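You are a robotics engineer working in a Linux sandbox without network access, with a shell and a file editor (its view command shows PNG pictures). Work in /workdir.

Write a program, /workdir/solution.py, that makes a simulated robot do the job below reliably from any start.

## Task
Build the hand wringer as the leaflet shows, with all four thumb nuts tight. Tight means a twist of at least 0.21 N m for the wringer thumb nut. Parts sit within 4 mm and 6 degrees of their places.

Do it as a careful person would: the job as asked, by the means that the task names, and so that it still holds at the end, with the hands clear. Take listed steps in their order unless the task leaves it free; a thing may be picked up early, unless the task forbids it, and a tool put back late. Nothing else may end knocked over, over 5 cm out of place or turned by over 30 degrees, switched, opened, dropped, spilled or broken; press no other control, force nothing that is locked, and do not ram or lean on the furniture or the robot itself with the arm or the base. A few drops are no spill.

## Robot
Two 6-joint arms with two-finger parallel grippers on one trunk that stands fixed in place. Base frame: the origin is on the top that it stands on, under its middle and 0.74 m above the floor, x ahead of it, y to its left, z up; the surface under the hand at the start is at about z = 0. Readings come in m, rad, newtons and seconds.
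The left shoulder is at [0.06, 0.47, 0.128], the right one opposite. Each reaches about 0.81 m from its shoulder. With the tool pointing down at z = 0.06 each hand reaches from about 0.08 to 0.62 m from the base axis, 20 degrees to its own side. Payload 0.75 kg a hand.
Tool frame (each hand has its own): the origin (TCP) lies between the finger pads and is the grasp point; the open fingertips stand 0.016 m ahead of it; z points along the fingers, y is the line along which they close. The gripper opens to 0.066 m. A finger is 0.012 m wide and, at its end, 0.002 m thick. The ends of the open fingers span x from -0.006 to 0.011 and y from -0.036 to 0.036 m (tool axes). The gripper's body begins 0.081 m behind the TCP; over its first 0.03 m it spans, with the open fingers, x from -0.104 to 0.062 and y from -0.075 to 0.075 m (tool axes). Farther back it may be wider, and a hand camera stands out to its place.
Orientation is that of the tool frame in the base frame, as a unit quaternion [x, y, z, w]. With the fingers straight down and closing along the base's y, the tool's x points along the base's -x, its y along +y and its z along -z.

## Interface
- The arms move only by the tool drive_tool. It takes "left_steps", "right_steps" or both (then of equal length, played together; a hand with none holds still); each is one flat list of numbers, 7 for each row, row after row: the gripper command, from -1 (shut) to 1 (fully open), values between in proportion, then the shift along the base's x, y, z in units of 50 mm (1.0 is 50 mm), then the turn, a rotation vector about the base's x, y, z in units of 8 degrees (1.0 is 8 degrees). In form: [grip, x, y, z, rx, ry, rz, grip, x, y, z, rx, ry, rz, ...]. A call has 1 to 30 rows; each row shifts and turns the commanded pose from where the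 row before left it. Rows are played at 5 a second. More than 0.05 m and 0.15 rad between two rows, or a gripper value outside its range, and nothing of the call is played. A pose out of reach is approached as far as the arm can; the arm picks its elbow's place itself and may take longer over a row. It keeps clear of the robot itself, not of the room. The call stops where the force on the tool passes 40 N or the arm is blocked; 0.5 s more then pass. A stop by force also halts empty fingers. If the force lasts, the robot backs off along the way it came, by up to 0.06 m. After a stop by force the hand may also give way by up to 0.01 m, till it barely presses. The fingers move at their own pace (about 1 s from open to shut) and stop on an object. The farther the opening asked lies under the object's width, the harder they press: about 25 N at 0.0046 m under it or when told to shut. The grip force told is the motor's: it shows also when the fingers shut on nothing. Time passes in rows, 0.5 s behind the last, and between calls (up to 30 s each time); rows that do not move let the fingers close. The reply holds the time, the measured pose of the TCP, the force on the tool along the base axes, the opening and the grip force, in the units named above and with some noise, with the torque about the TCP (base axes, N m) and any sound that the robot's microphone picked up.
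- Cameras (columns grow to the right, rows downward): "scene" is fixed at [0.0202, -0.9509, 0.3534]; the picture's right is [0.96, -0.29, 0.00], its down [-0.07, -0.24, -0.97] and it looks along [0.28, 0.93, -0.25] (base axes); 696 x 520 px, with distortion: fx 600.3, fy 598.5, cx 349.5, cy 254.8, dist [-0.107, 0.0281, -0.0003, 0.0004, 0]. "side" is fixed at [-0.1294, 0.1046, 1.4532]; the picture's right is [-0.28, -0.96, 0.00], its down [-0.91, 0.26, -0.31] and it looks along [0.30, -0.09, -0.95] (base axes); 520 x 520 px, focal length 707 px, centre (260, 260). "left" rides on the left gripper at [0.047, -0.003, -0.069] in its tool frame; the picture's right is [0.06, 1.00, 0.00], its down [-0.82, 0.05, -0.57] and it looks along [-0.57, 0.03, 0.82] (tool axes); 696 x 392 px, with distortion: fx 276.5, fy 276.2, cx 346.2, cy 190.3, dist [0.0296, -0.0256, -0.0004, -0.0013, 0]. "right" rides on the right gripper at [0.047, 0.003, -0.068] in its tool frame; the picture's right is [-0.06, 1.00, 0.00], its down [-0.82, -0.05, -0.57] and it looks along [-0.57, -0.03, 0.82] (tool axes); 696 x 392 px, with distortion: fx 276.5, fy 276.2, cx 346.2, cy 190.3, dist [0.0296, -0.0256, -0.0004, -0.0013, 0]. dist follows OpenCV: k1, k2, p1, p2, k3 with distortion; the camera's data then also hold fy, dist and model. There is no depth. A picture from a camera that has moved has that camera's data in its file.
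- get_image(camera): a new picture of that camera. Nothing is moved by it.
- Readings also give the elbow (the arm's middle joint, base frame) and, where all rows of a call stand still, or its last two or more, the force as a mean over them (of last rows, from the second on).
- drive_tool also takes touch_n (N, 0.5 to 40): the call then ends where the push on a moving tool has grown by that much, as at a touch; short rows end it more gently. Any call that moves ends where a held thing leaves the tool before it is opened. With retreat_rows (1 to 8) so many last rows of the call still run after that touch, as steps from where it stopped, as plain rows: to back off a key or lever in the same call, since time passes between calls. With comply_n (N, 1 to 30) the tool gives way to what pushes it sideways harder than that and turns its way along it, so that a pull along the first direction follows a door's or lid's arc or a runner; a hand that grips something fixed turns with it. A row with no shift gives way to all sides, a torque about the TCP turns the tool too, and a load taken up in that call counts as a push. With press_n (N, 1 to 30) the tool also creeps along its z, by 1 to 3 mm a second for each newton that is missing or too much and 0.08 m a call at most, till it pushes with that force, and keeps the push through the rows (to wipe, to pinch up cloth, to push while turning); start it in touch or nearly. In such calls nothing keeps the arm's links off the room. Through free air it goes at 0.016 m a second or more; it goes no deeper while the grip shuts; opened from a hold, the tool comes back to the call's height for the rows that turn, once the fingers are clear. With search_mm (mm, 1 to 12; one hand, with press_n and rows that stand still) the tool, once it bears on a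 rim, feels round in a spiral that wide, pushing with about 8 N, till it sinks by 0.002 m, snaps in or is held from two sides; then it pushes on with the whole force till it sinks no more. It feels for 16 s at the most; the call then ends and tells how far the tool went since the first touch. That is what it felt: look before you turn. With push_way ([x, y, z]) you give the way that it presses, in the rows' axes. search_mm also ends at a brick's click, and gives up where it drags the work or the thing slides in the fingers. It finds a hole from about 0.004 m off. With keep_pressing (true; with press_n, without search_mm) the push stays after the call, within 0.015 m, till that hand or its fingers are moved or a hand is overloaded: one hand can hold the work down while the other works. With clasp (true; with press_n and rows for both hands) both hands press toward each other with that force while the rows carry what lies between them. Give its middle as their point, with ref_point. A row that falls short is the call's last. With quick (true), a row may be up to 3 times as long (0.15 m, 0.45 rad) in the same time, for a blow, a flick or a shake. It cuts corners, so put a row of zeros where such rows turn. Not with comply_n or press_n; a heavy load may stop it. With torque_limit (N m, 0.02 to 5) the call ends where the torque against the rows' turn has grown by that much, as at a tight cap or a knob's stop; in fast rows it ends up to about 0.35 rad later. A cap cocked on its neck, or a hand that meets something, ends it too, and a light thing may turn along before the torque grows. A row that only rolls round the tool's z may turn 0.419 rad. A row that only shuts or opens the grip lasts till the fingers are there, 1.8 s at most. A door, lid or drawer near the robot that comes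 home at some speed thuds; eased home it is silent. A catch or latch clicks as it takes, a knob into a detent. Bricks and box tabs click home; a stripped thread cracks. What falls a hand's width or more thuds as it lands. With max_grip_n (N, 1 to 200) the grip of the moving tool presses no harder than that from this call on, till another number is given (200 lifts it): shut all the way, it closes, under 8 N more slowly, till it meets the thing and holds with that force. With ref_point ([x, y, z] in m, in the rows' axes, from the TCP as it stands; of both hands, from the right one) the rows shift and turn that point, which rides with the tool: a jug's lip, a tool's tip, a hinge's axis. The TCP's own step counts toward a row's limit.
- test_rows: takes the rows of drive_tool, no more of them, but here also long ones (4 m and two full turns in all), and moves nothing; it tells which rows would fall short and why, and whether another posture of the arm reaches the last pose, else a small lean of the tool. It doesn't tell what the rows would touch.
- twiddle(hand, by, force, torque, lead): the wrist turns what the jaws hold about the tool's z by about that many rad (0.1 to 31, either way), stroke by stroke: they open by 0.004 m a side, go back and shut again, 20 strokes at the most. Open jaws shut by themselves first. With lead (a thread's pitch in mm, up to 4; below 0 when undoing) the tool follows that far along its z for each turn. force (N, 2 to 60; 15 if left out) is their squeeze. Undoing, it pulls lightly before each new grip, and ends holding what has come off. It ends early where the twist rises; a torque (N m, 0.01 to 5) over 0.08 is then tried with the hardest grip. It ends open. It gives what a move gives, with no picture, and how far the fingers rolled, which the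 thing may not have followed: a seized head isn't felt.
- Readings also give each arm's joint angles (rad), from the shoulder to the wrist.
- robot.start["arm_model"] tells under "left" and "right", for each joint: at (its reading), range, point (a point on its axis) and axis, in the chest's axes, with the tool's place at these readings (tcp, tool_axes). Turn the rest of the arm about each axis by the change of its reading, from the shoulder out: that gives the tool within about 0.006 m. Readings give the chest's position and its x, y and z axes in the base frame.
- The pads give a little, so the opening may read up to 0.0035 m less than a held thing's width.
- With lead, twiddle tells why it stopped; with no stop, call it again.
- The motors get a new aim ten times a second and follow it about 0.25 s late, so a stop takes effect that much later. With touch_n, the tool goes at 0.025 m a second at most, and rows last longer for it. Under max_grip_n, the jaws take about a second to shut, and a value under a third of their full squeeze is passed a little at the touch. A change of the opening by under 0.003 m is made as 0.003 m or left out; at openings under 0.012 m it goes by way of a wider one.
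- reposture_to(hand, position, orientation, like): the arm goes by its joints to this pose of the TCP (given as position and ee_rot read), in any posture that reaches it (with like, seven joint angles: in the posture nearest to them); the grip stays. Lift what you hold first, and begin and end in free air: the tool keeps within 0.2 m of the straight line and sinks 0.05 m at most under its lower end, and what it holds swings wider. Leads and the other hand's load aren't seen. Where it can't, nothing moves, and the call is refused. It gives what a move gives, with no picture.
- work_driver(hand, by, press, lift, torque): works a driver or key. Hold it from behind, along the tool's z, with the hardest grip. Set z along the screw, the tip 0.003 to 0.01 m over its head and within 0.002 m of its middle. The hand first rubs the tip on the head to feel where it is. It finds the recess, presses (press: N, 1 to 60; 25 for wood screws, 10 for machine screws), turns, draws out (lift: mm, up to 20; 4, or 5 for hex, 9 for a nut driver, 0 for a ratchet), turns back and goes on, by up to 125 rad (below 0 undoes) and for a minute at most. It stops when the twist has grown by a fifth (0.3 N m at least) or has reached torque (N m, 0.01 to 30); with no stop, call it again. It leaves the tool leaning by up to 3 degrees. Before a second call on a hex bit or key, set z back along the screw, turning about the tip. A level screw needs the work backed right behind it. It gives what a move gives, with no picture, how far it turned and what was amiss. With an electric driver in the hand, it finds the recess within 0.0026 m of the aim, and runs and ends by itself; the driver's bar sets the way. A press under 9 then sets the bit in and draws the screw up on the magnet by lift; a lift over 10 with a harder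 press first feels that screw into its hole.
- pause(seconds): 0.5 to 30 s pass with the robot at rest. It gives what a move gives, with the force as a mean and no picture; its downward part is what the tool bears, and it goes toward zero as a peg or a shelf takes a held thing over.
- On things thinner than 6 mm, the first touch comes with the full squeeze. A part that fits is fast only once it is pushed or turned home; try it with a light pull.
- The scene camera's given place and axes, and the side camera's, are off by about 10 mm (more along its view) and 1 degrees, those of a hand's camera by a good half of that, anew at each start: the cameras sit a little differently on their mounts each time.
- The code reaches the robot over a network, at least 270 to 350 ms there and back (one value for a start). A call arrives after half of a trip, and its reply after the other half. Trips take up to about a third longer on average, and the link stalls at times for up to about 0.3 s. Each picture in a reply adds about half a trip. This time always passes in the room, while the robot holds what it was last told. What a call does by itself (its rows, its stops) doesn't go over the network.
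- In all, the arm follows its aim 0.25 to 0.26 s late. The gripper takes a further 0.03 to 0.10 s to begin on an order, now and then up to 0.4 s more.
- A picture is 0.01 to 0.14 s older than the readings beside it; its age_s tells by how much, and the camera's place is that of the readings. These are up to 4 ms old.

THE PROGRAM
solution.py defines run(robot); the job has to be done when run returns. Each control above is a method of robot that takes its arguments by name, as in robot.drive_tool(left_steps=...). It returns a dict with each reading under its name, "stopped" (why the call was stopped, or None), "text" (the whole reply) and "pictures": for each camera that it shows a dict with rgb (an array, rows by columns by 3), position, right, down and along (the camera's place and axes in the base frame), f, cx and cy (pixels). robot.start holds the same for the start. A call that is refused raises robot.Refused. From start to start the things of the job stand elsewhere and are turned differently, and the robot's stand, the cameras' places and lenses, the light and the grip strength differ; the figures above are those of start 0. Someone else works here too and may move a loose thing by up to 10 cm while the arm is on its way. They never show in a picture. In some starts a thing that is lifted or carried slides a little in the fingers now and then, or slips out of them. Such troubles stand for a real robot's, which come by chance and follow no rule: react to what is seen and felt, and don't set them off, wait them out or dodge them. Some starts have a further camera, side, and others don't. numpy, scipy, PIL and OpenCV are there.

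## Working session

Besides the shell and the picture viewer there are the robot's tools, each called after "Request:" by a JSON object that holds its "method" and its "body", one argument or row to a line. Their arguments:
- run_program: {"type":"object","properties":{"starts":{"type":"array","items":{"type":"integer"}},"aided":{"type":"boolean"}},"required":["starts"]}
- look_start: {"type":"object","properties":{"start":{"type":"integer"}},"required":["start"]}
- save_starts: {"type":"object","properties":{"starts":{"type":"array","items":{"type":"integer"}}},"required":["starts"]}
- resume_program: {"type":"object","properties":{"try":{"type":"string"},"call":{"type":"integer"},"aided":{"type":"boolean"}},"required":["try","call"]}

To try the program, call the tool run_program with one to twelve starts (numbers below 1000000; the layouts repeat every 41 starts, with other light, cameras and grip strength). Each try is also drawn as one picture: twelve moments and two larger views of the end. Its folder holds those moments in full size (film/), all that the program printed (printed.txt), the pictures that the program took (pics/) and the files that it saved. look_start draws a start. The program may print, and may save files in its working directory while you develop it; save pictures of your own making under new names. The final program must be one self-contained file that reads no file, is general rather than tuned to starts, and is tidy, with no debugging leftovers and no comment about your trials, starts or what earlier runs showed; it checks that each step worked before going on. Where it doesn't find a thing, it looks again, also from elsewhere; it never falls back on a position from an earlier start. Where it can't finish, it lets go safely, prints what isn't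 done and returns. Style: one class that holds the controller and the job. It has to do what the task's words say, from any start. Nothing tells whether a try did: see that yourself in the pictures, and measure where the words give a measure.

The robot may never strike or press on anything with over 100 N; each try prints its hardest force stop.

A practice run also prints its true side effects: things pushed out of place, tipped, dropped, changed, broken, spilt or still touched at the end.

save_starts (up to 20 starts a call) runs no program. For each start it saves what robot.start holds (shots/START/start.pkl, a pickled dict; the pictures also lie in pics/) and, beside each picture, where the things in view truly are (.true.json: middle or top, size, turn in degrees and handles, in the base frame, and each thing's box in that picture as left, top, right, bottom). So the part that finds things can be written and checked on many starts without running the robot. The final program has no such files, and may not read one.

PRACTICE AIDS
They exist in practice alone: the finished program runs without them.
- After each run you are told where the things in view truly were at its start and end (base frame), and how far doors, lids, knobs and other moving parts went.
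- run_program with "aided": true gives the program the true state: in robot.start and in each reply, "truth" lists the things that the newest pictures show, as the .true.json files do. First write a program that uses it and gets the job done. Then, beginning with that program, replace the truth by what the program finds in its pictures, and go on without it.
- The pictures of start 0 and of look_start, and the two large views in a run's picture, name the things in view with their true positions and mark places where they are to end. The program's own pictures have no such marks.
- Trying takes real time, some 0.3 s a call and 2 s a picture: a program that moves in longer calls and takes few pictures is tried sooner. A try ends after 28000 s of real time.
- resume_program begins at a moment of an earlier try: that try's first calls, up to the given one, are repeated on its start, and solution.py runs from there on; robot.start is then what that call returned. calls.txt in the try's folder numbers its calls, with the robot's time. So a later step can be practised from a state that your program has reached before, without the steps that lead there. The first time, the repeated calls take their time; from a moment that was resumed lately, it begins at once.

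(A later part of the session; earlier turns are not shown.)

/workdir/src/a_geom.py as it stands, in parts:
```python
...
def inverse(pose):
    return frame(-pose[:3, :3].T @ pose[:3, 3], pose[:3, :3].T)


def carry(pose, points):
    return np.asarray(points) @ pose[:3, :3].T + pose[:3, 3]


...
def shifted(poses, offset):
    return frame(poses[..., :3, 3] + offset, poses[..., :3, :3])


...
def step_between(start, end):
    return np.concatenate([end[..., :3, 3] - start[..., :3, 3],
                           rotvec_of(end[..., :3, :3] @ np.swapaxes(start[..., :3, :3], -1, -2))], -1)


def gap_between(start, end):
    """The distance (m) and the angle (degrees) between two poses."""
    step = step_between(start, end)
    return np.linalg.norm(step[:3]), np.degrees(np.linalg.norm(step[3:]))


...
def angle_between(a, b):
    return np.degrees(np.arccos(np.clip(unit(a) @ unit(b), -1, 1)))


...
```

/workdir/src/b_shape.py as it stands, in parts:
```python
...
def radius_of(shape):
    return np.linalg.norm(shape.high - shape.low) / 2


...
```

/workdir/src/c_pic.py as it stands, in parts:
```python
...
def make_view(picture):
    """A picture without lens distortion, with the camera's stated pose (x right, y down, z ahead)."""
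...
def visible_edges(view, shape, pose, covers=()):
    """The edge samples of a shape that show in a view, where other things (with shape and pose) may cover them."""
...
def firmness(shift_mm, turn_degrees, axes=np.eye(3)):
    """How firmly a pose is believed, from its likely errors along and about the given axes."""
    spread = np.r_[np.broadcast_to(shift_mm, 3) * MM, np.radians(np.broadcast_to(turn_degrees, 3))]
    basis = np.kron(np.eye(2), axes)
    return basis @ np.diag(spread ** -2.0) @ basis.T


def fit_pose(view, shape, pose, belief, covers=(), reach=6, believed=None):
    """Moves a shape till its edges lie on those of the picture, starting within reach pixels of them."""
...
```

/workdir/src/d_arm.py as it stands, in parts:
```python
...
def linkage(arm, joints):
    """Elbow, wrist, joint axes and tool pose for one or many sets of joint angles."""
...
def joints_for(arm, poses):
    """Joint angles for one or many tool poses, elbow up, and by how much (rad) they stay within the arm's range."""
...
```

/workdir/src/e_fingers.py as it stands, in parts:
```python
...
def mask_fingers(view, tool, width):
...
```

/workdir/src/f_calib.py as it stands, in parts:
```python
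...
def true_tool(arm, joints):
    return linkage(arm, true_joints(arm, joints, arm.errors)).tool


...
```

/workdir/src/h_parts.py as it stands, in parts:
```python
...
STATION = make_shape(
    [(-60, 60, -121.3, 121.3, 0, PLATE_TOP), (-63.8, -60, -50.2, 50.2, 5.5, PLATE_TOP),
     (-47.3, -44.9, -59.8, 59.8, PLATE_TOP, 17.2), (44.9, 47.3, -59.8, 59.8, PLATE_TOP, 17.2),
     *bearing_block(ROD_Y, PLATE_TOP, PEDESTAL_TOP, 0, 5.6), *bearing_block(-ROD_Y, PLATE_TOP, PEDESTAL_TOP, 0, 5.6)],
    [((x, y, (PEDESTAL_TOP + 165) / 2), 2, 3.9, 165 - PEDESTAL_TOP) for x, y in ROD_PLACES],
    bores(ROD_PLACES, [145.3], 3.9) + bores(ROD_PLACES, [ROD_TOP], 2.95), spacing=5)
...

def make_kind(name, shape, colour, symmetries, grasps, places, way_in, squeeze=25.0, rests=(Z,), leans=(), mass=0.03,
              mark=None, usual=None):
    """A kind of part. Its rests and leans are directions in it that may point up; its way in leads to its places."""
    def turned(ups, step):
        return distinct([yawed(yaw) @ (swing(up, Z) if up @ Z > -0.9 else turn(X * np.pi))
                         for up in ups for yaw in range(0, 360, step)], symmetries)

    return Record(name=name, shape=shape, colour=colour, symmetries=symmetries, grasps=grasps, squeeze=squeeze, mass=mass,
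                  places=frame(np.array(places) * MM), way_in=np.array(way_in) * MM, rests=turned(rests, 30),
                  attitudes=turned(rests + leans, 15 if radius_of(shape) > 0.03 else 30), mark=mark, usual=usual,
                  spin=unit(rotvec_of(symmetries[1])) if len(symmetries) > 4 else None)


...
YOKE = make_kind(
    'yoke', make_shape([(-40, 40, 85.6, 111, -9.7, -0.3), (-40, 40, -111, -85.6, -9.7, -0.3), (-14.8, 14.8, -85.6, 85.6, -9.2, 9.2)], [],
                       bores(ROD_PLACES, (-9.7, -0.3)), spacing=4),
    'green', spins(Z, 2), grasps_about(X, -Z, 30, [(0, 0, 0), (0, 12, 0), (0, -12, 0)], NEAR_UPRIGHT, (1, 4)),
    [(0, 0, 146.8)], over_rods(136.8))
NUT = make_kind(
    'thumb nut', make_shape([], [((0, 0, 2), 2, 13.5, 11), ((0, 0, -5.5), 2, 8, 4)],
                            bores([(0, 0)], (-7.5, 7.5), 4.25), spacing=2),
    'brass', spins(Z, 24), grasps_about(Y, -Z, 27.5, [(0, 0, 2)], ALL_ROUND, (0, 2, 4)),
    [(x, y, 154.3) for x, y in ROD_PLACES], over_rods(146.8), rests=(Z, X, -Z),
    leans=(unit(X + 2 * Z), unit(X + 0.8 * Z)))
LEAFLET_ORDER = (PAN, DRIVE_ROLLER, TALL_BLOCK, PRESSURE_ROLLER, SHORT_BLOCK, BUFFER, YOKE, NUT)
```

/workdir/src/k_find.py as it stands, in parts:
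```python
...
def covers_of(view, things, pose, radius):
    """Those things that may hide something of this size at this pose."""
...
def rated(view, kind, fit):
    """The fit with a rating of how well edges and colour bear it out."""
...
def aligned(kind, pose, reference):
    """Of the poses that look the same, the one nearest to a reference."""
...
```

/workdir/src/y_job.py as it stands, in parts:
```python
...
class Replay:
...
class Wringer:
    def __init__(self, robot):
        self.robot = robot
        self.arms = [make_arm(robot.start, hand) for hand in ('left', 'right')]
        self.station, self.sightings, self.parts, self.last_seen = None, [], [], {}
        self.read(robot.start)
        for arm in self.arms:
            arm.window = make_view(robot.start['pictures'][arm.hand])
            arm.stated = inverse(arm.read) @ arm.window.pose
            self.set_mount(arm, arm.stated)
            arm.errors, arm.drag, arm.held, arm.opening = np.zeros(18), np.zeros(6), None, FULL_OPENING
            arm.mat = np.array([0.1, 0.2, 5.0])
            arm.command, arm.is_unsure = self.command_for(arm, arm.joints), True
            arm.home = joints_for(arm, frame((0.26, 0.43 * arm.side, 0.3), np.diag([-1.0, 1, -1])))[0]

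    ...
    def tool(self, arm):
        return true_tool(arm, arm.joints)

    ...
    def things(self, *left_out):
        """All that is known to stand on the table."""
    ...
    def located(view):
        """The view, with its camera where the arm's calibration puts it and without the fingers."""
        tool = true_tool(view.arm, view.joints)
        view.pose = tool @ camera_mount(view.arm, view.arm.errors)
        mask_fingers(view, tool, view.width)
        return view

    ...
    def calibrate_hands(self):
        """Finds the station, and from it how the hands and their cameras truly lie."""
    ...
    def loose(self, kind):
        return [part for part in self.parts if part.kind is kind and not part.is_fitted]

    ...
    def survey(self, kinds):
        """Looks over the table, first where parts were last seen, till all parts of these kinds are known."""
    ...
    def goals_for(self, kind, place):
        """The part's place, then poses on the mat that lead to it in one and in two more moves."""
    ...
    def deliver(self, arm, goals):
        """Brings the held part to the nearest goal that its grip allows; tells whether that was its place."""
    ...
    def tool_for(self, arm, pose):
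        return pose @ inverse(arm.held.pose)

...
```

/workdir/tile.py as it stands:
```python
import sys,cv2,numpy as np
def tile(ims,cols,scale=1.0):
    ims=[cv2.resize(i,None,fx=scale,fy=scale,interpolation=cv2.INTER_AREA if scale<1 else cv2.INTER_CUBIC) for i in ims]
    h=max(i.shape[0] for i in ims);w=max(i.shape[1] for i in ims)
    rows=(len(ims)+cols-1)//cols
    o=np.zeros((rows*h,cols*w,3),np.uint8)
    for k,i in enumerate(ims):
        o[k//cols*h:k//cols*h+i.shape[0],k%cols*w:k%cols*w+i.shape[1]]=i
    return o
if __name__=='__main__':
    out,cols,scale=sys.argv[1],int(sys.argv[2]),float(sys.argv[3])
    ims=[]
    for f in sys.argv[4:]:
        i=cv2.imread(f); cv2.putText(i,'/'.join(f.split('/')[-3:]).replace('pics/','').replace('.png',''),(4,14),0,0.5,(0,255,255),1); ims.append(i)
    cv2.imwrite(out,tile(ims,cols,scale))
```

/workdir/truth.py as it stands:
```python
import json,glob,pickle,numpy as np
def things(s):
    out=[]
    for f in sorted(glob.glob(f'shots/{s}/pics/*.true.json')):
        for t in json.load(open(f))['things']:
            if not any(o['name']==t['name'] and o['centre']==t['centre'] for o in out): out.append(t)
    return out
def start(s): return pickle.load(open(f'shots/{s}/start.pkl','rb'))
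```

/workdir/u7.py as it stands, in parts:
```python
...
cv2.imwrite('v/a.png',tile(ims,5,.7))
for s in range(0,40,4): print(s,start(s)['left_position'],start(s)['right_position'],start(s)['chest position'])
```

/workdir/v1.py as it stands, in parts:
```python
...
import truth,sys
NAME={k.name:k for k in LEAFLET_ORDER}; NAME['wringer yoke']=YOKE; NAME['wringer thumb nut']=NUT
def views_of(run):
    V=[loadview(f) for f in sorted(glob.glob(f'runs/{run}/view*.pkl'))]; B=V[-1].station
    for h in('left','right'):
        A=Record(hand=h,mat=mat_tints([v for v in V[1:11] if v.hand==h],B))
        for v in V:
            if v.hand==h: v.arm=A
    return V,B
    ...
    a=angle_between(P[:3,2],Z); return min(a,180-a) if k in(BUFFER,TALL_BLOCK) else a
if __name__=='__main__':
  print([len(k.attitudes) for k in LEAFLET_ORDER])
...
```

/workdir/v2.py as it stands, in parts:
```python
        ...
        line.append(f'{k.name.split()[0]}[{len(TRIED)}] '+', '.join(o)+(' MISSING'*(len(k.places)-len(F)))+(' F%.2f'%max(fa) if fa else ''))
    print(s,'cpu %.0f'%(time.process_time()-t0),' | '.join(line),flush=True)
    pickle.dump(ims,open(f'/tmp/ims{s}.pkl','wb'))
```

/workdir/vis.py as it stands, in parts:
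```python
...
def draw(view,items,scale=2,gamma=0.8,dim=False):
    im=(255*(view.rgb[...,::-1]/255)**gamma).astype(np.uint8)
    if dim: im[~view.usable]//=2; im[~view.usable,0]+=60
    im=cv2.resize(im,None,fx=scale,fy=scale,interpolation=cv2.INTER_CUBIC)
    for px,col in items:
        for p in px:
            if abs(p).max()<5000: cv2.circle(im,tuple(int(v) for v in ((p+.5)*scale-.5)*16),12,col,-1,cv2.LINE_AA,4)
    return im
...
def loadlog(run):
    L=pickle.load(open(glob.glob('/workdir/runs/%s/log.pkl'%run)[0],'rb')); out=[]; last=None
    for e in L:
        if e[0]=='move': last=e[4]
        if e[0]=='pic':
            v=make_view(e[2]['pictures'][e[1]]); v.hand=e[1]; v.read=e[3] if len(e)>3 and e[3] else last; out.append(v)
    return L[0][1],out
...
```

```bash
cd /workdir; sed -i 's/way_in, squeeze=25.0,/way_in, squeeze=200,/' src/h_parts.py; cat > dev.py <<'E'
"""dev helpers used from a throw-away solution.py"""
import vis
from vis import *
import time,os,copy,traceback
NAME={k.name:k for k in LEAFLET_ORDER}; NAME['wringer yoke']=YOKE; NAME['wringer thumb nut']=NUT
def log(*a): print(*a,file=open('log.txt','a'))
def mm(v): return (np.asarray(v)*1e3).round(1)
def st6(a,b):
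    e=step_between(a,b); return '%s %s'%(mm(e[:3]),np.degrees(e[3:]).round(1))
def loadall(f):
    f=open(f,'rb'); M=[]
    while True:
        try: M.append(pickle.load(f))
        except EOFError: return M
def mark(view,label,name,pose): pickle.dump((view.n,label,name,pose),open('fits.pkl','ab'))
_fh=vis.fit_held
def _fit_held(view,kind,tool,held,slid):
    f=_fh(view,kind,tool,held,slid); log('  grip v%d %.2f share %.2f'%(view.n,f.rating,f.share),st6(held,aligned(kind,inverse(tool)@f.pose,held)))
    mark(view,'held %.2f'%f.rating,kind.name,f.pose); return f
vis.fit_held=_fit_held
class Dev(Wringer):
    n=0; calls=0; mats=None
    def read(self,reply):
        self.last=reply; return super().read(reply) if 'left_position' in reply else reply
    def follow(self,arm,path,trust=.5,**o):
        un=arm.is_unsure
        super().follow(arm,path,trust,**o)
        e=step_between(linkage(arm,path[-1]).tool,arm.read)
        log('     %s t=%.0f #%d n%d err'%(arm.hand[0],self.last['t'],self.calls,len(path)),mm(e[:3]),mm(arm.joints-path[-1]),np.array(self.last[arm.hand+'_force']),'w%.1f'%(arm.width*1e3),'U'*un)
    def drive(self,arm,rows,**o):
        r=super().drive(arm,rows,**o); self.calls+=1
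        t=r['text']; extra=[l for l in t.split('\n') if 'sound' in l.lower() or 'heard' in l.lower()]
        if r['stopped'] or extra: log('  !! #%d'%self.calls,r['stopped'],extra)
        return r
    def set_opening(self,arm,opening,**o):
        super().set_opening(arm,opening,**o); log('     %s open %.1f -> w%.1f f%.1f'%(arm.hand[0],opening*1e3,arm.width*1e3,self.last[arm.hand+'_finger_force']))
    def snap(self,arm):
        r=self.robot.get_image(camera=arm.hand); self.truth=r.get('truth'); pic=r['pictures'][arm.hand]
        view=make_view(pic); view.arm,view.joints=arm,joints_for(arm,view.pose@inverse(arm.stated))[0]; view.width=arm.width
        self.n+=1; self.calls+=1; view.n=self.n; log('     view',self.n); self.located(view); self.view=view
        pic=dict(pic); pic['rgb']=cv2.imencode('.jpg',pic['rgb'],[1,97,cv2.IMWRITE_JPEG_SAMPLING_FACTOR,cv2.IMWRITE_JPEG_SAMPLING_FACTOR_444])[1]
        pickle.dump(dict(pic=pic,hand=arm.hand,joints=view.joints,width=arm.width,pose=view.pose,tool=true_tool(arm,view.joints),truth=self.truth,station=self.station,mat=arm.mat,n=self.n,
              parts=[(p.kind.name,p.pose,p.is_fitted) for p in self.parts],held=arm.held and (arm.held.part.kind.name,arm.held.pose)),open('view%03d.pkl'%self.n,'wb'))
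        return view
    def examine(self,view,part,reach):
        b=part.pose; ok=super().examine(view,part,reach)
        if reach or not ok or gap_between(b,part.pose)[0]>.004:
            f=rated(view,part.kind,fit_pose(view,part.shape,part.pose,firmness(.01,.01),covers_of(view,self.things(part),part.pose,radius_of(part.shape)),2))
            log('  examine v%d'%view.n,part.kind.name,ok,'%.2f'%f.rating,st6(b,part.pose)); mark(view,'exam %.2f %s'%(f.rating,ok),part.kind.name,part.pose)
        return ok
    def collect(self,views,kind):
        n=len(self.parts); super().collect(views,kind)
        for p in self.parts[n:]: log(' found',p.kind.name,mm(p.pose[:3,3]),'up',p.pose[2,:3].round(2))
    def choose(self,kind,goals):
        t=time.process_time(); p=super().choose(kind,goals); T=p.part.pose@p.grasp
        log(' plan',kind.name,p.arm.hand,'cost %.2f'%p.cost,mm(p.part.pose[:3,3]),'up',p.part.pose[2,:3].round(2),'lean %.0f'%angle_between(T[:3,2],-Z),'w%.0f'%(p.width*1e3),'cpu %.1f'%(time.process_time()-t)); return p
    def take_aim(self,arm,target,offset):
        t=super().take_aim(arm,target,offset); T=self.tool_for(arm,t)
        log('  aim v%d'%self.n,st6(target,t),'lean %.0f'%angle_between(T[:3,2],-Z),'off',mm(self.tool(arm)[:3,3]-T[:3,3]-offset)); mark(self.view,'aim','station',t@inverse(target)@self.station); return t
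    def lower(self,arm,target,height):
        log('  entry',st6(shifted(target,height*Z),self.tool(arm)@arm.held.pose))
        ok=super().lower(arm,target,height); log('  lowered',ok,st6(target,self.tool(arm)@arm.held.pose)); return ok
    def put_down(self,arm,target,way):
        log('  relay to',mm(target[:3,3]),'up',target[2,:3].round(2),'lean %.0f'%angle_between(self.tool_for(arm,target)[:3,2],-Z)); super().put_down(arm,target,way)
    def note(self,e): log(' SETBACK',e)
    def save(self,tag):
        d=dict(calls=self.calls,n=self.n,station=self.station,last_seen=self.last_seen,
               parts=[{**vars(p),'kind':p.kind.name,'shape':None} for p in self.parts],
               arms=[{**vars(a),'held':a.held and ([p is a.held.part for p in self.parts].index(True),a.held.pose)} for a in self.arms])
        pickle.dump(d,open('state_%s.pkl'%tag,'wb')); log('STATE',tag,'call',self.calls,'t %.0f'%self.last.get('t',0),'cpu %.0f'%time.process_time())
    def install(self,kind,place):
        self.save('%s%d'%(kind.name.split()[0],sum(p.kind is kind and p.is_fitted for p in self.parts))); super().install(kind,place)
def load_state(f,robot=None):
    d=pickle.load(open(f,'rb')); w=Dev.__new__(Dev); w.robot=robot; w.station=d['station']; w.last_seen=d['last_seen']; w.n=d['n']; w.calls=d['calls']; w.sightings=[]; w.last={}
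    w.parts=[Record(**{**p,'kind':NAME[p['kind']],'shape':NAME[p['kind']].shape}) for p in d['parts']]
    w.arms=[Record(**a) for a in d['arms']]
    for a in w.arms:
        if a.held: p=w.parts[a.held[0]]; a.held=Record(part=p,shape=p.shape,pose=a.held[1])
    return w
def loadview(f):
    d=pickle.load(open(f,'rb'))
    if d['pic']['rgb'].ndim<3: d['pic']['rgb']=cv2.imdecode(d['pic']['rgb'],1)
    v=make_view(d['pic']); v.pose=d['pose']; mask_fingers(v,d['tool'],d['width']); v.__dict__.update({k:d[k] for k in d if k not in('pic',)}); v.file=f
    v.arm=Record(hand=v.hand,mat=d.get('mat')); return v
E
cat > sheet.py <<'E'
# sheet.py run first last [cols] [scale]: views with fits drawn
from dev import *
import sys
def sheet(run,ns,scale=1.0):
    F=loadall(f'runs/{run}/fits.pkl'); ims=[]
    for n in ns:
        v=loadview(f'runs/{run}/view{n:03d}.pkl'); it=[]; txt=f'{run[4:]} v{n} {v.hand[0]}'
        for m,l,name,P in F:
            if m==n:
                S=STATION if name=='station' else NAME[name].shape
                it.append((visible_edges(v,S,P).pixels,(255,0,255) if name=='station' else (0,255,0))); txt+=' '+l
        im=draw(v,it,1.5)[:,150:-150]; im=cv2.resize(im,None,fx=scale/1.5,fy=scale/1.5,interpolation=cv2.INTER_AREA); cv2.putText(im,txt,(3,14),0,.45,(0,255,255),1); ims.append(im)
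    return ims
if __name__=='__main__':
    ims=[]; scale=1.0
    for a in sys.argv[1:]:
        if a.startswith('x'): scale=float(a[1:]); continue
        run,l=a.split(':'); ns=[]
        for p in l.split(','): ns+=list(range(int(p.split('-')[0]),int(p.split('-')[-1])+1))
        ims+=sheet(run if 'start' in run else run.replace('_','_start'),ns,scale)
    cv2.imwrite('/tmp/o.png',tile(ims,min(len(ims),int(2000//ims[0].shape[1]))))
E
cat > solution.py <<'E'
import sys; sys.path.insert(0,'/workdir')
from dev import *
def run(robot):
    w=Dev(robot)
    try:
        w.calibrate_hands(); w.save('cal'); w.survey(LEAFLET_ORDER)
        for kind in LEAFLET_ORDER[:-1]:
            for place in kind.places: w.install(kind,place)
        w.save('nuts')
    except Exception: log(traceback.format_exc())
E
cat > tmp_a.py <<'E'
from v1 import *
import os
V,B=views_of('010_start18'); st=truth.start(18); os.chdir('/tmp')
w=Dev(Record(start=st)); w.station=B; w.last_seen={k.name:carry(B,k.usual) for k in LEAFLET_ORDER if k.usual}
w.look_closely=lambda p: max(V[11:],key=lambda v:visible_edges(v,p.shape,p.pose).share**3/np.linalg.norm(v.pose[:3,3]-p.pose[:3,3]))
for i,v in enumerate(V): v.n=i
t=time.process_time()
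for k in vis.SEARCH_ORDER: w.collect([v for v in V[11:] if v.pose[2,3]>.27],k)
print(len(w.parts),time.process_time()-t); w.last={}; w.save('x')
E
rm -f /tmp/log.txt; python tmp_a.py; cat /tmp/log.txt; cat > p1.py <<'E'
from dev import *
import sys
def dry(w,verbose=True):
    out=[]
    for kind in LEAFLET_ORDER:
        for place in kind.places:
            if sum(p.kind is kind and p.is_fitted for p in w.parts)>list(map(str,kind.places)).index(str(place)) or not w.loose(kind): continue
            seq=''
            for step in range(5):
                t=time.process_time(); goals=Replay(w.goals_for(kind,place))
                try: p=Wringer.choose(w,kind,goals)
                except Setback as e: seq+=' FAIL'; p=Record(part=w.loose(kind)[0]); p.part.pose=w.station@place; p.part.is_fitted=True; break
                A=p.arm; A.held=Record(part=p.part,shape=p.part.shape,pose=inverse(p.grasp)); A.width=p.width-.002; res={}
                w.seat=lambda a,t,way: res.update(t=t); w.put_down=lambda a,t,way: res.update(t=t)
                l0=angle_between((p.part.pose@p.grasp)[:3,2],-Z)
                try: fin=w.deliver(A,goals)
                except Setback as e: seq+=' NODELIVER'; A.held=None; continue
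                seq+=' %s%.1f(%.0f>%.0f %.0fs)'%(A.hand[0],p.cost,l0,angle_between((res['t']@p.grasp)[:3,2],-Z),time.process_time()-t)
                p.part.pose=res['t']; A.held=None
                if fin: p.part.is_fitted=True; break
            else: seq+=' LOOP'; p.part.pose=w.station@place; p.part.is_fitted=True
            out.append(kind.name.split()[0]+seq)
    return out
if __name__=='__main__':
    for f in sys.argv[1:]: print(f,' | '.join(dry(load_state(f))),flush=True)
E
timeout 550 python p1.py /tmp/state_x.pkl
```

```text
15 25.98557172
 found drive roller [334.4 288.6  51.1] up [-0.16 -0.01  0.99]
 found pressure roller [255.5 290.4  50.1] up [ 0.02 -0.01  1.  ]
 found yoke [456.  278.5  21.1] up [ 0.02 -0.01  1.  ]
 found drip pan [233.  -11.1  18.2] up [ 0.03 -0.02  1.  ]
 found rubber buffer [ 492.7 -267.9   18.7] up [0.01 0.04 1.  ]
 found rubber buffer [ 363.7 -296.7   18.9] up [-0.04 -0.02  1.  ]
 found rubber buffer [ 199.9 -335.    18.9] up [-0.04 -0.01  1.  ]
 found rubber buffer [ 452.8 -239.3   18.9] up [0.02 0.04 1.  ]
 found thumb nut [ 395.6 -197.8   16.6] up [-0.02 -0.    1.  ]
 found thumb nut [ 294.7 -354.8   16.6] up [0.   0.02 1.  ]
 found thumb nut [ 409.9 -487.4    7.5] up [-0.02  0.01  1.  ]
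 found thumb nut [ 223.5 -420.6   16.5] up [ 0.01 -0.    1.  ]
 found short bearing block [ 514.9 -326.6   18.7] up [-0.01  0.    1.  ]
 found short bearing block [ 495.8 -433.5   17.9] up [-0. -0.  1.]
  examine v33 tall bearing block True 0.77 [-2.8  0.3 -5.4] [ 0.9 -1.4 -0.6]
 found tall bearing block [ 159.5 -268.2   11.4] up [ 0.  1. -0.]
STATE x call 0 t 0 cpu 28
/tmp/state_x.pkl drip r1.3(2>0 2s) | drive l0.8(10>31 0s) | tall r8.8(30>60 3s) l2.2(53>38 0s) | pressure l0.4(15>21 0s) | short r4.4(0>0 1s) l1.4(8>8 2s) | short r1.3(0>0 1s) | rubber r3.1(43>45 2s) | rubber r1.5(36>38 1s) | rubber r0.6(13>15 3s) | rubber r0.5(3>0 1s) | yoke l0.9(30>30 0s) | thumb r3.4(1>0 9s) l0.8(15>15 2s) | thumb r3.2(0>0 8s) l0.4(0>0 3s) | thumb r0.7(9>8 4s) | thumb r0.5(1>0 2s)
```

Request:
{"method": "run_program", "body": {
  "starts": [8,9,20,23]
}}

```text
start 8: the program ran to its end; ended at 201 s after 67 calls; force stops 0; side effects: wr pan is still touched; picture: runs/011_start8/film.png
truly, at the start (base frame, m): drip pan middle [0.227, 0.001, 0.018], turned 40.0 degrees; drive roller middle [0.327, 0.277, 0.05], turned -90.0 degrees; pressure roller middle [0.247, 0.29, 0.05], turned -90.0 degrees; tall bearing block middle [0.423, -0.231, 0.029], turned -14.0 degrees; short bearing block middle [0.334, -0.38, 0.019], turned 162.0 degrees; tall bearing block middle [0.509, -0.292, 0.029], turned 90.0 degrees; short bearing block middle [0.438, -0.365, 0.019], turned -90.0 degrees; wringer yoke middle [0.48, 0.349, 0.019], turned -73.0 degrees; rubber buffer middle [0.511, -0.386, 0.019], turned -167.0 degrees; rubber buffer middle [0.297, -0.214, 0.019], turned -70.0 degrees; rubber buffer middle [0.289, -0.143, 0.019], turned 131.0 degrees; rubber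 buffer middle [0.383, -0.319, 0.019], turned -21.0 degrees; wringer thumb nut middle [0.489, -0.243, 0.017], turned 103.0 degrees; wringer thumb nut middle [0.462, -0.405, 0.017], turned 163.0 degrees; wringer thumb nut middle [0.351, -0.209, 0.017], turned -94.0 degrees; wringer thumb nut middle [0.227, -0.374, 0.017], turned 83.0 degrees
truly, at the end (base frame, m): drip pan middle [0.227, 0.0, 0.052], turned 40.0 degrees; drive roller middle [0.327, 0.277, 0.05], turned -90.0 degrees; pressure roller middle [0.247, 0.29, 0.05], turned -90.0 degrees; tall bearing block middle [0.423, -0.231, 0.029], turned -14.0 degrees; short bearing block middle [0.334, -0.38, 0.019], turned 162.0 degrees; tall bearing block middle [0.509, -0.292, 0.029], turned 90.0 degrees; short bearing block middle [0.438, -0.365, 0.019], turned -90.0 degrees; wringer yoke middle [0.48, 0.349, 0.019], turned -73.0 degrees; rubber buffer middle [0.511, -0.386, 0.019], turned -167.0 degrees; rubber buffer middle [0.297, -0.214, 0.019], turned -70.0 degrees; rubber buffer middle [0.289, -0.143, 0.019], turned 131.0 degrees; rubber buffer middle [0.383, -0.319, 0.019], turned -21.0 degrees; wringer thumb nut middle [0.489, -0.243, 0.017], turned 103.0 degrees; wringer thumb nut middle [0.462, -0.405, 0.017], turned 163.0 degrees; wringer thumb nut middle [0.351, -0.209, 0.017], turned -94.0 degrees; wringer thumb nut middle [0.227, -0.374, 0.017], turned 83.0 degrees

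start 9: the program ran to its end; ended at 498 s after 204 calls; force stops 0; side effects: none; picture: runs/011_start9/film.png
truly, at the start (base frame, m): drip pan middle [0.197, 0.099, 0.018], turned -76.0 degrees; drive roller middle [0.327, 0.327, 0.05], turned -90.0 degrees; pressure roller middle [0.247, 0.34, 0.05], turned -90.0 degrees; tall bearing block middle [0.438, -0.15, 0.029], turned -90.0 degrees; short bearing block middle [0.398, -0.241, 0.019], turned -18.0 degrees; tall bearing block middle [0.508, -0.355, 0.029], turned -173.0 degrees; short bearing block middle [0.431, -0.337, 0.019], turned -144.0 degrees; wringer yoke middle [0.488, 0.404, 0.019], turned -53.0 degrees; rubber buffer middle [0.325, -0.064, 0.019], turned 116.0 degrees; rubber buffer middle [0.339, -0.363, 0.019], turned 117.0 degrees; rubber buffer middle [0.281, -0.277, 0.019], turned -147.0 degrees; rubber buffer middle [0.247, -0.346, 0.019], turned -118.0 degrees; wringer thumb nut middle [0.268, -0.229, 0.017], turned 171.0 degrees; wringer thumb nut middle [0.198, -0.354, 0.017], turned -96.0 degrees; wringer thumb nut middle [0.204, -0.197, 0.017], turned 174.0 degrees; wringer thumb nut middle [0.508, -0.272, 0.017], turned 95.0 degrees
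truly, at the end (base frame, m): drip pan middle [0.197, 0.099, 0.018], turned -76.0 degrees; drive roller middle [0.327, 0.327, 0.05], turned -90.0 degrees; pressure roller middle [0.247, 0.34, 0.05], turned -90.0 degrees; tall bearing block middle [0.438, -0.15, 0.029], turned -90.0 degrees; short bearing block middle [0.398, -0.241, 0.019], turned -18.0 degrees; tall bearing block middle [0.508, -0.355, 0.029], turned -173.0 degrees; short bearing block middle [0.431, -0.337, 0.019], turned -144.0 degrees; wringer yoke middle [0.488, 0.404, 0.019], turned -53.0 degrees; rubber buffer middle [0.325, -0.064, 0.019], turned 116.0 degrees; rubber buffer middle [0.339, -0.363, 0.019], turned 117.0 degrees; rubber buffer middle [0.281, -0.277, 0.019], turned -147.0 degrees; rubber buffer middle [0.247, -0.346, 0.019], turned -118.0 degrees; wringer thumb nut middle [0.268, -0.229, 0.017], turned 171.0 degrees; wringer thumb nut middle [0.198, -0.354, 0.017], turned -96.0 degrees; wringer thumb nut middle [0.204, -0.197, 0.017], turned 174.0 degrees; wringer thumb nut middle [0.508, -0.272, 0.017], turned 95.0 degrees

start 20: the program ran to its end; ended at 143 s after 50 calls; force stops 0; side effects: wr pan is still touched; picture: runs/011_start20/film.png
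truly, at the start (base frame, m): drip pan middle [0.225, 0.048, 0.018], turned 85.0 degrees; drive roller middle [0.327, 0.277, 0.05], turned -90.0 degrees; pressure roller middle [0.247, 0.29, 0.05], turned -90.0 degrees; tall bearing block middle [0.494, -0.267, 0.029], turned 148.0 degrees; short bearing block middle [0.393, -0.298, 0.019], turned -100.0 degrees; tall bearing block middle [0.317, -0.139, 0.029], turned 3.0 degrees; short bearing block middle [0.48, -0.377, 0.019], turned 50.0 degrees; wringer yoke middle [0.484, 0.37, 0.019], turned -111.0 degrees; rubber buffer middle [0.311, 0.118, 0.019], turned -51.0 degrees; rubber buffer middle [0.208, -0.143, 0.019], turned -94.0 degrees; rubber buffer middle [0.372, -0.422, 0.019], turned 126.0 degrees; rubber buffer middle [0.227, -0.355, 0.019], turned -150.0 degrees; wringer thumb nut middle [0.328, -0.409, 0.017], turned -156.0 degrees; wringer thumb nut middle [0.22, -0.42, 0.017], turned 113.0 degrees; wringer thumb nut middle [0.383, -0.232, 0.017], turned 103.0 degrees; wringer thumb nut middle [0.208, -0.191, 0.017], turned 64.0 degrees
truly, at the end (base frame, m): drip pan middle [0.229, 0.045, 0.052], turned 84.0 degrees; drive roller middle [0.327, 0.277, 0.05], turned -90.0 degrees; pressure roller middle [0.247, 0.29, 0.05], turned -90.0 degrees; tall bearing block middle [0.494, -0.267, 0.029], turned 148.0 degrees; short bearing block middle [0.393, -0.298, 0.019], turned -100.0 degrees; tall bearing block middle [0.317, -0.139, 0.029], turned 3.0 degrees; short bearing block middle [0.48, -0.377, 0.019], turned 50.0 degrees; wringer yoke middle [0.484, 0.37, 0.019], turned -111.0 degrees; rubber buffer middle [0.311, 0.118, 0.019], turned -51.0 degrees; rubber buffer middle [0.208, -0.143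, 0.019], turned -94.0 degrees; rubber buffer middle [0.372, -0.422, 0.019], turned 126.0 degrees; rubber buffer middle [0.227, -0.355, 0.019], turned -150.0 degrees; wringer thumb nut middle [0.328, -0.409, 0.017], turned -156.0 degrees; wringer thumb nut middle [0.22, -0.42, 0.017], turned 113.0 degrees; wringer thumb nut middle [0.383, -0.232, 0.017], turned 103.0 degrees; wringer thumb nut middle [0.208, -0.191, 0.017], turned 64.0 degrees

start 23: the program ran to its end; ended at 213 s after 68 calls; force stops 0; side effects: wr pan is still touched; picture: runs/011_start23/film.png
truly, at the start (base frame, m): drip pan middle [0.21, 0.046, 0.018], turned 147.0 degrees; drive roller middle [0.327, 0.277, 0.05], turned -90.0 degrees; pressure roller middle [0.247, 0.29, 0.05], turned -90.0 degrees; tall bearing block middle [0.292, -0.414, 0.029], turned -101.0 degrees; short bearing block middle [0.414, -0.261, 0.019], turned -177.0 degrees; tall bearing block middle [0.493, -0.316, 0.029], turned -114.0 degrees; short bearing block middle [0.453, -0.412, 0.019], turned 97.0 degrees; wringer yoke middle [0.443, 0.323, 0.019], turned 79.0 degrees; rubber buffer middle [0.316, -0.098, 0.019], turned 160.0 degrees; rubber buffer middle [0.414, -0.19, 0.019], turned -110.0 degrees; rubber buffer middle [0.275, -0.157, 0.019], turned 151.0 degrees; rubber buffer middle [0.37, -0.296, 0.019], turned 91.0 degrees; wringer thumb nut middle [0.326, -0.225, 0.017], turned 121.0 degrees; wringer thumb nut middle [0.32, -0.28, 0.017], turned -85.0 degrees; wringer thumb nut middle [0.196, -0.204, 0.017], turned -151.0 degrees; wringer thumb nut middle [0.358, -0.152, 0.017], turned 48.0 degrees
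truly, at the end (base frame, m): drip pan middle [0.209, 0.045, 0.053], turned 147.0 degrees; drive roller middle [0.327, 0.277, 0.05], turned -90.0 degrees; pressure roller middle [0.247, 0.29, 0.05], turned -90.0 degrees; tall bearing block middle [0.292, -0.414, 0.029], turned -101.0 degrees; short bearing block middle [0.414, -0.261, 0.019], turned -177.0 degrees; tall bearing block middle [0.493, -0.316, 0.029], turned -114.0 degrees; short bearing block middle [0.453, -0.412, 0.019], turned 97.0 degrees; wringer yoke middle [0.443, 0.323, 0.019], turned 79.0 degrees; rubber buffer middle [0.316, -0.098, 0.019], turned 160.0 degrees; rubber buffer middle [0.414, -0.19, 0.019], turned -110.0 degrees; rubber buffer middle [0.275, -0.157, 0.019], turned 151.0 degrees; rubber buffer middle [0.37, -0.296, 0.019], turned 91.0 degrees; wringer thumb nut middle [0.326, -0.225, 0.017], turned 121.0 degrees; wringer thumb nut middle [0.32, -0.28, 0.017], turned -85.0 degrees; wringer thumb nut middle [0.196, -0.204, 0.017], turned -151.0 degrees; wringer thumb nut middle [0.358, -0.152, 0.017], turned 48.0 degrees
```

```bash
cd /workdir; for s in 8 20 23; do echo "== $s"; sed -n '/STATE drip0/,$p' runs/011_start$s/log.txt | grep -v "^  File\|^    [a-z~^]" | cut -c1-170 | head -20; done; echo == 9; grep -v "^     " runs/011_start9/log.txt | cut -c1-150 | head -50; tail -3 runs/011_start8/calls.txt | cut -c1-200
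```

```text
== 8
STATE drip0 call 58 t 177 cpu 78
 plan drip pan right cost 1.25 [230.   -0.4  19.1] up [-0.01 -0.    1.  ] lean 1 w3 cpu 1.6
     l t=184 #59 n12 err [ 0.9 -1.   0.3] [-2.8  0.9 -1.7 -1.2 -3.6  0.9] [ 2.9 -2.3  4.2] w65.9 
     r t=189 #60 n21 err [-0.6 -1.7 -1.5] [-0.7 -1.7  8.   2.6 -1.6  0.7] [ -2.5 -11.   -0.6] w14.7 
     view 28
  examine v28 drip pan True 0.49 [-7.4 -7.4  1.9] [ 2.6 -3.7  0.1]
     r t=193 #62 n7 err [1.1 0.4 0.3] [-1.   0.4 -1.7 -2.9 -0.7  2.7] [-0.3  1.5  2.5] w14.7 
     r t=195 #63 n6 err [ 0.1 -0.7  0.3] [ 0.1 -4.7  7.3 -1.7 -6.2 -0.2] [-0.4  2.1  3.2] w14.7 
     r t=197 #64 n4 err [0.8 0.1 0.5] [-1.3 -0.4 -1.2 -0.5  0.7 -1. ] [0.3 2.1 3.3] w14.7 
     r open 0.0 -> w2.2 f20.1
     r t=200 #66 n4 err [ 0.4 -1.3 -1.6] [-0.8  1.   3.8 -1.3 -0.2  2.3] [ 0.  -0.5 -4.6] w2.2 
     view 29
  grip v29 0.31 share 0.37 [-1.2  0.2 -0.1] [-1.3  4.7  0.2]
 SETBACK the drip pan is not in the fingers as it should be
Traceback (most recent call last):
vis.Setback: the drip pan is not in the fingers as it should be

During handling of the above exception, another exception occurred:

Traceback (most recent call last):
== 20
STATE drip0 call 42 t 120 cpu 63
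 plan drip pan right cost 1.24 [224.3  50.2  19.8] up [-0.01 -0.01  1.  ] lean 0 w3 cpu 1.2
     r t=132 #43 n17 err [-1.4 -0.6 -0.9] [-0.6 -2.1  6.7  7.5 -3.5 -5.7] [ -2.4 -11.2  -1.7] w15.1 
     view 20
  examine v20 drip pan True 0.50 [ 0.7  0.5 -2. ] [-0.1 -1.   0.2]
     r t=136 #45 n7 err [2.1 0.8 0.9] [-5.1  2.2 -7.2  4.   3.2 -7.1] [0.8 2.  2.9] w15.1 
     r t=138 #46 n6 err [-0.8 -0.3 -0.1] [ 0.6 -2.1  4.2  2.3 -2.5 -0.8] [0.7 1.9 3.2] w15.1 
     r t=140 #47 n3 err [ 2.6 -0.3 -0.8] [ -1.    4.3  -4.7 -10.7   3.4   7.7] [-0.4  2.7  4.2] w15.1 
     r open 0.0 -> w1.9 f32.8
     r t=143 #49 n4 err [ 1.4 -2.1 -1.7] [-1.  -1.3  8.4 -6.6 -2.6  4.2] [-0.3  0.5 -5.5] w1.9 
     view 21
  grip v21 0.15 share 0.49 [-3.3  0.4 -0.2] [ 0.  -0.4  0.7]
 SETBACK the drip pan is not in the fingers as it should be
Traceback (most recent call last):
vis.Setback: the drip pan is not in the fingers as it should be

During handling of the above exception, another exception occurred:

Traceback (most recent call last):
== 23
STATE drip0 call 61 t 196 cpu 86
 plan drip pan left cost 1.24 [210.9  43.1  20.2] up [0.03 0.03 1.  ] lean 3 w3 cpu 2.3
     l t=203 #62 n16 err [ 0.9 -0.6 -1.1] [ 0.5  3.1 -1.1  2.8 -3.  -0.8] [-1.5  7.4 -1.4] w14.8 
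     view 29
  examine v29 drip pan True 0.46 [-2.1  3.   0.8] [-1.5  0.5 -0.1]
     l t=207 #64 n7 err [ 0.3  0.3 -0.2] [ 0.5 -1.6  3.5  0.5 -3.8  2.9] [ 0.5 -0.9  2.3] w14.8 
     l t=209 #65 n3 err [-0.1 -0.7 -0.3] [-0.7  1.3 -1.1  0.4 -2.2 -0.7] [ 1.6 -0.9  2.8] w14.8 
     l open 0.0 -> w1.8 f33.3
     l t=212 #67 n4 err [-0.9  0.6  0.4] [-0.3  1.4 -3.5 -3.   8.6  0.1] [ 0.7  0.6 -4.4] w1.8 
     view 30
  grip v30 0.41 share 0.41 [-7.6  0.3  5.3] [-2.4 -1.9 -0.1]
 SETBACK the drip pan cannot be put anywhere with this grip
Traceback (most recent call last):
vis.Setback: the drip pan cannot be put anywhere with this grip

During handling of the above exception, another exception occurred:

Traceback (most recent call last):
== 9
STATE cal call 25 t 54 cpu 43
 found pressure roller [246.7 341.3  51.2] up [ 0.02 -0.01  1.  ]
 found yoke [488.1 404.6  18.6] up [-0.01 -0.01  1.  ]
 found drip pan [195.  100.6  17.2] up [ 0.05 -0.04  1.  ]
 found rubber buffer [324.3 -66.6  18.9] up [ 0.02 -0.07  1.  ]
 found rubber buffer [ 337.4 -364.3   18.9] up [-0.01 -0.03  1.  ]
 found rubber buffer [ 279.4 -278.2   18.9] up [-0.01 -0.04  1.  ]
 found rubber buffer [ 245.7 -346.9   18.8] up [-0.01 -0.03  1.  ]
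 found thumb nut [ 202.4 -197.6   17.5] up [0.   0.03 1.  ]
 found thumb nut [ 266.3 -230.    16.5] up [0.01 0.02 1.  ]
 found thumb nut [ 506.2 -273.3   16.8] up [ 0.05 -0.02  1.  ]
 found thumb nut [ 202.9 -348.6   18.7] up [ 0.23 -0.15  0.96]
 found short bearing block [ 396.4 -242.3   19. ] up [ 0.01 -0.04  1.  ]
 found short bearing block [ 429.6 -338.    18.9] up [-0.01 -0.05  1.  ]
 found tall bearing block [ 436.9 -151.1   29.1] up [0. 0. 1.]
 found tall bearing block [ 505.3 -356.5   29.1] up [-0.   -0.01  1.  ]
 found drive roller [326.3 340.3  50.1] up [ 0.03 -0.    1.  ]
STATE drip0 call 59 t 178 cpu 80
 plan drip pan left cost 1.26 [195.  100.6  17.2] up [ 0.05 -0.04  1.  ] lean 4 w3 cpu 3.0
  examine v28 drip pan False 0.09 [0. 0. 0.] [0. 0. 0.]
 SETBACK the drip pan is no longer where it was
 found drip pan [195.   99.   19.7] up [-0.01 -0.    1.  ]
 plan drip pan left cost 1.24 [195.   99.   19.7] up [-0.01 -0.    1.  ] lean 1 w3 cpu 2.6
  examine v33 drip pan False 0.23 [0. 0. 0.] [0. 0. 0.]
 SETBACK the drip pan is no longer where it was
 found drip pan [195.1  99.   19.9] up [-0.02 -0.    1.  ]
 plan drip pan left cost 1.24 [195.1  99.   19.9] up [-0.02 -0.    1.  ] lean 1 w3 cpu 2.4
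  examine v38 drip pan False 0.29 [0. 0. 0.] [0. 0. 0.]
 SETBACK the drip pan is no longer where it was
 found drip pan [195.4  98.9  19.6] up [-0.02 -0.    1.  ]
 plan drip pan left cost 1.24 [195.4  98.9  19.6] up [-0.02 -0.    1.  ] lean 1 w3 cpu 3.2
  examine v43 drip pan False 0.16 [0. 0. 0.] [0. 0. 0.]
 SETBACK the drip pan is no longer where it was
 found drip pan [195.1  98.9  19.9] up [-0.01 -0.    1.  ]
 plan drip pan left cost 1.24 [195.1  98.9  19.9] up [-0.01 -0.    1.  ] lean 1 w3 cpu 1.7
  examine v48 drip pan False 0.24 [0. 0. 0.] [0. 0. 0.]
 SETBACK the drip pan is no longer where it was
 found drip pan [195.9  99.7  20.9] up [ 0.01 -0.01  1.  ]
 plan drip pan left cost 1.24 [195.9  99.7  20.9] up [ 0.01 -0.01  1.  ] lean 1 w3 cpu 2.3
  examine v53 drip pan False 0.09 [0. 0. 0.] [0. 0. 0.]
 SETBACK the drip pan is no longer where it was
 found drip pan [196.1  99.5  18.6] up [ 0.09 -0.02  1.  ]
 plan drip pan left cost 1.26 [196.1  99.5  18.6] up [ 0.09 -0.02  1.  ] lean 5 w3 cpu 2.1
  examine v58 drip pan False 0.04 [0. 0. 0.] [0. 0. 0.]
 SETBACK the drip pan is no longer where it was
 found drip pan [195.5  97.1  19. ] up [-0.02  0.03  1.  ]
 plan drip pan left cost 1.23 [195.5  97.1  19. ] up [-0.02  0.03  1.  ] lean 2 w3 cpu 2.8
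  examine v63 drip pan False 0.26 [0. 0. 0.] [0. 0. 0.]
 SETBACK the drip pan is no longer where it was
 found drip pan [195.5  97.   19. ] up [-0.02  0.03  1.  ]
65 198.6 s drive_tool
66 200.5 s drive_tool
67 200.8 s get_image
```

```bash
cd /workdir; python sheet.py x1.3 011_8:28,29 011_20:20,21 011_23:29,30 011_9:28,33,58
```

```text
(no output)
```

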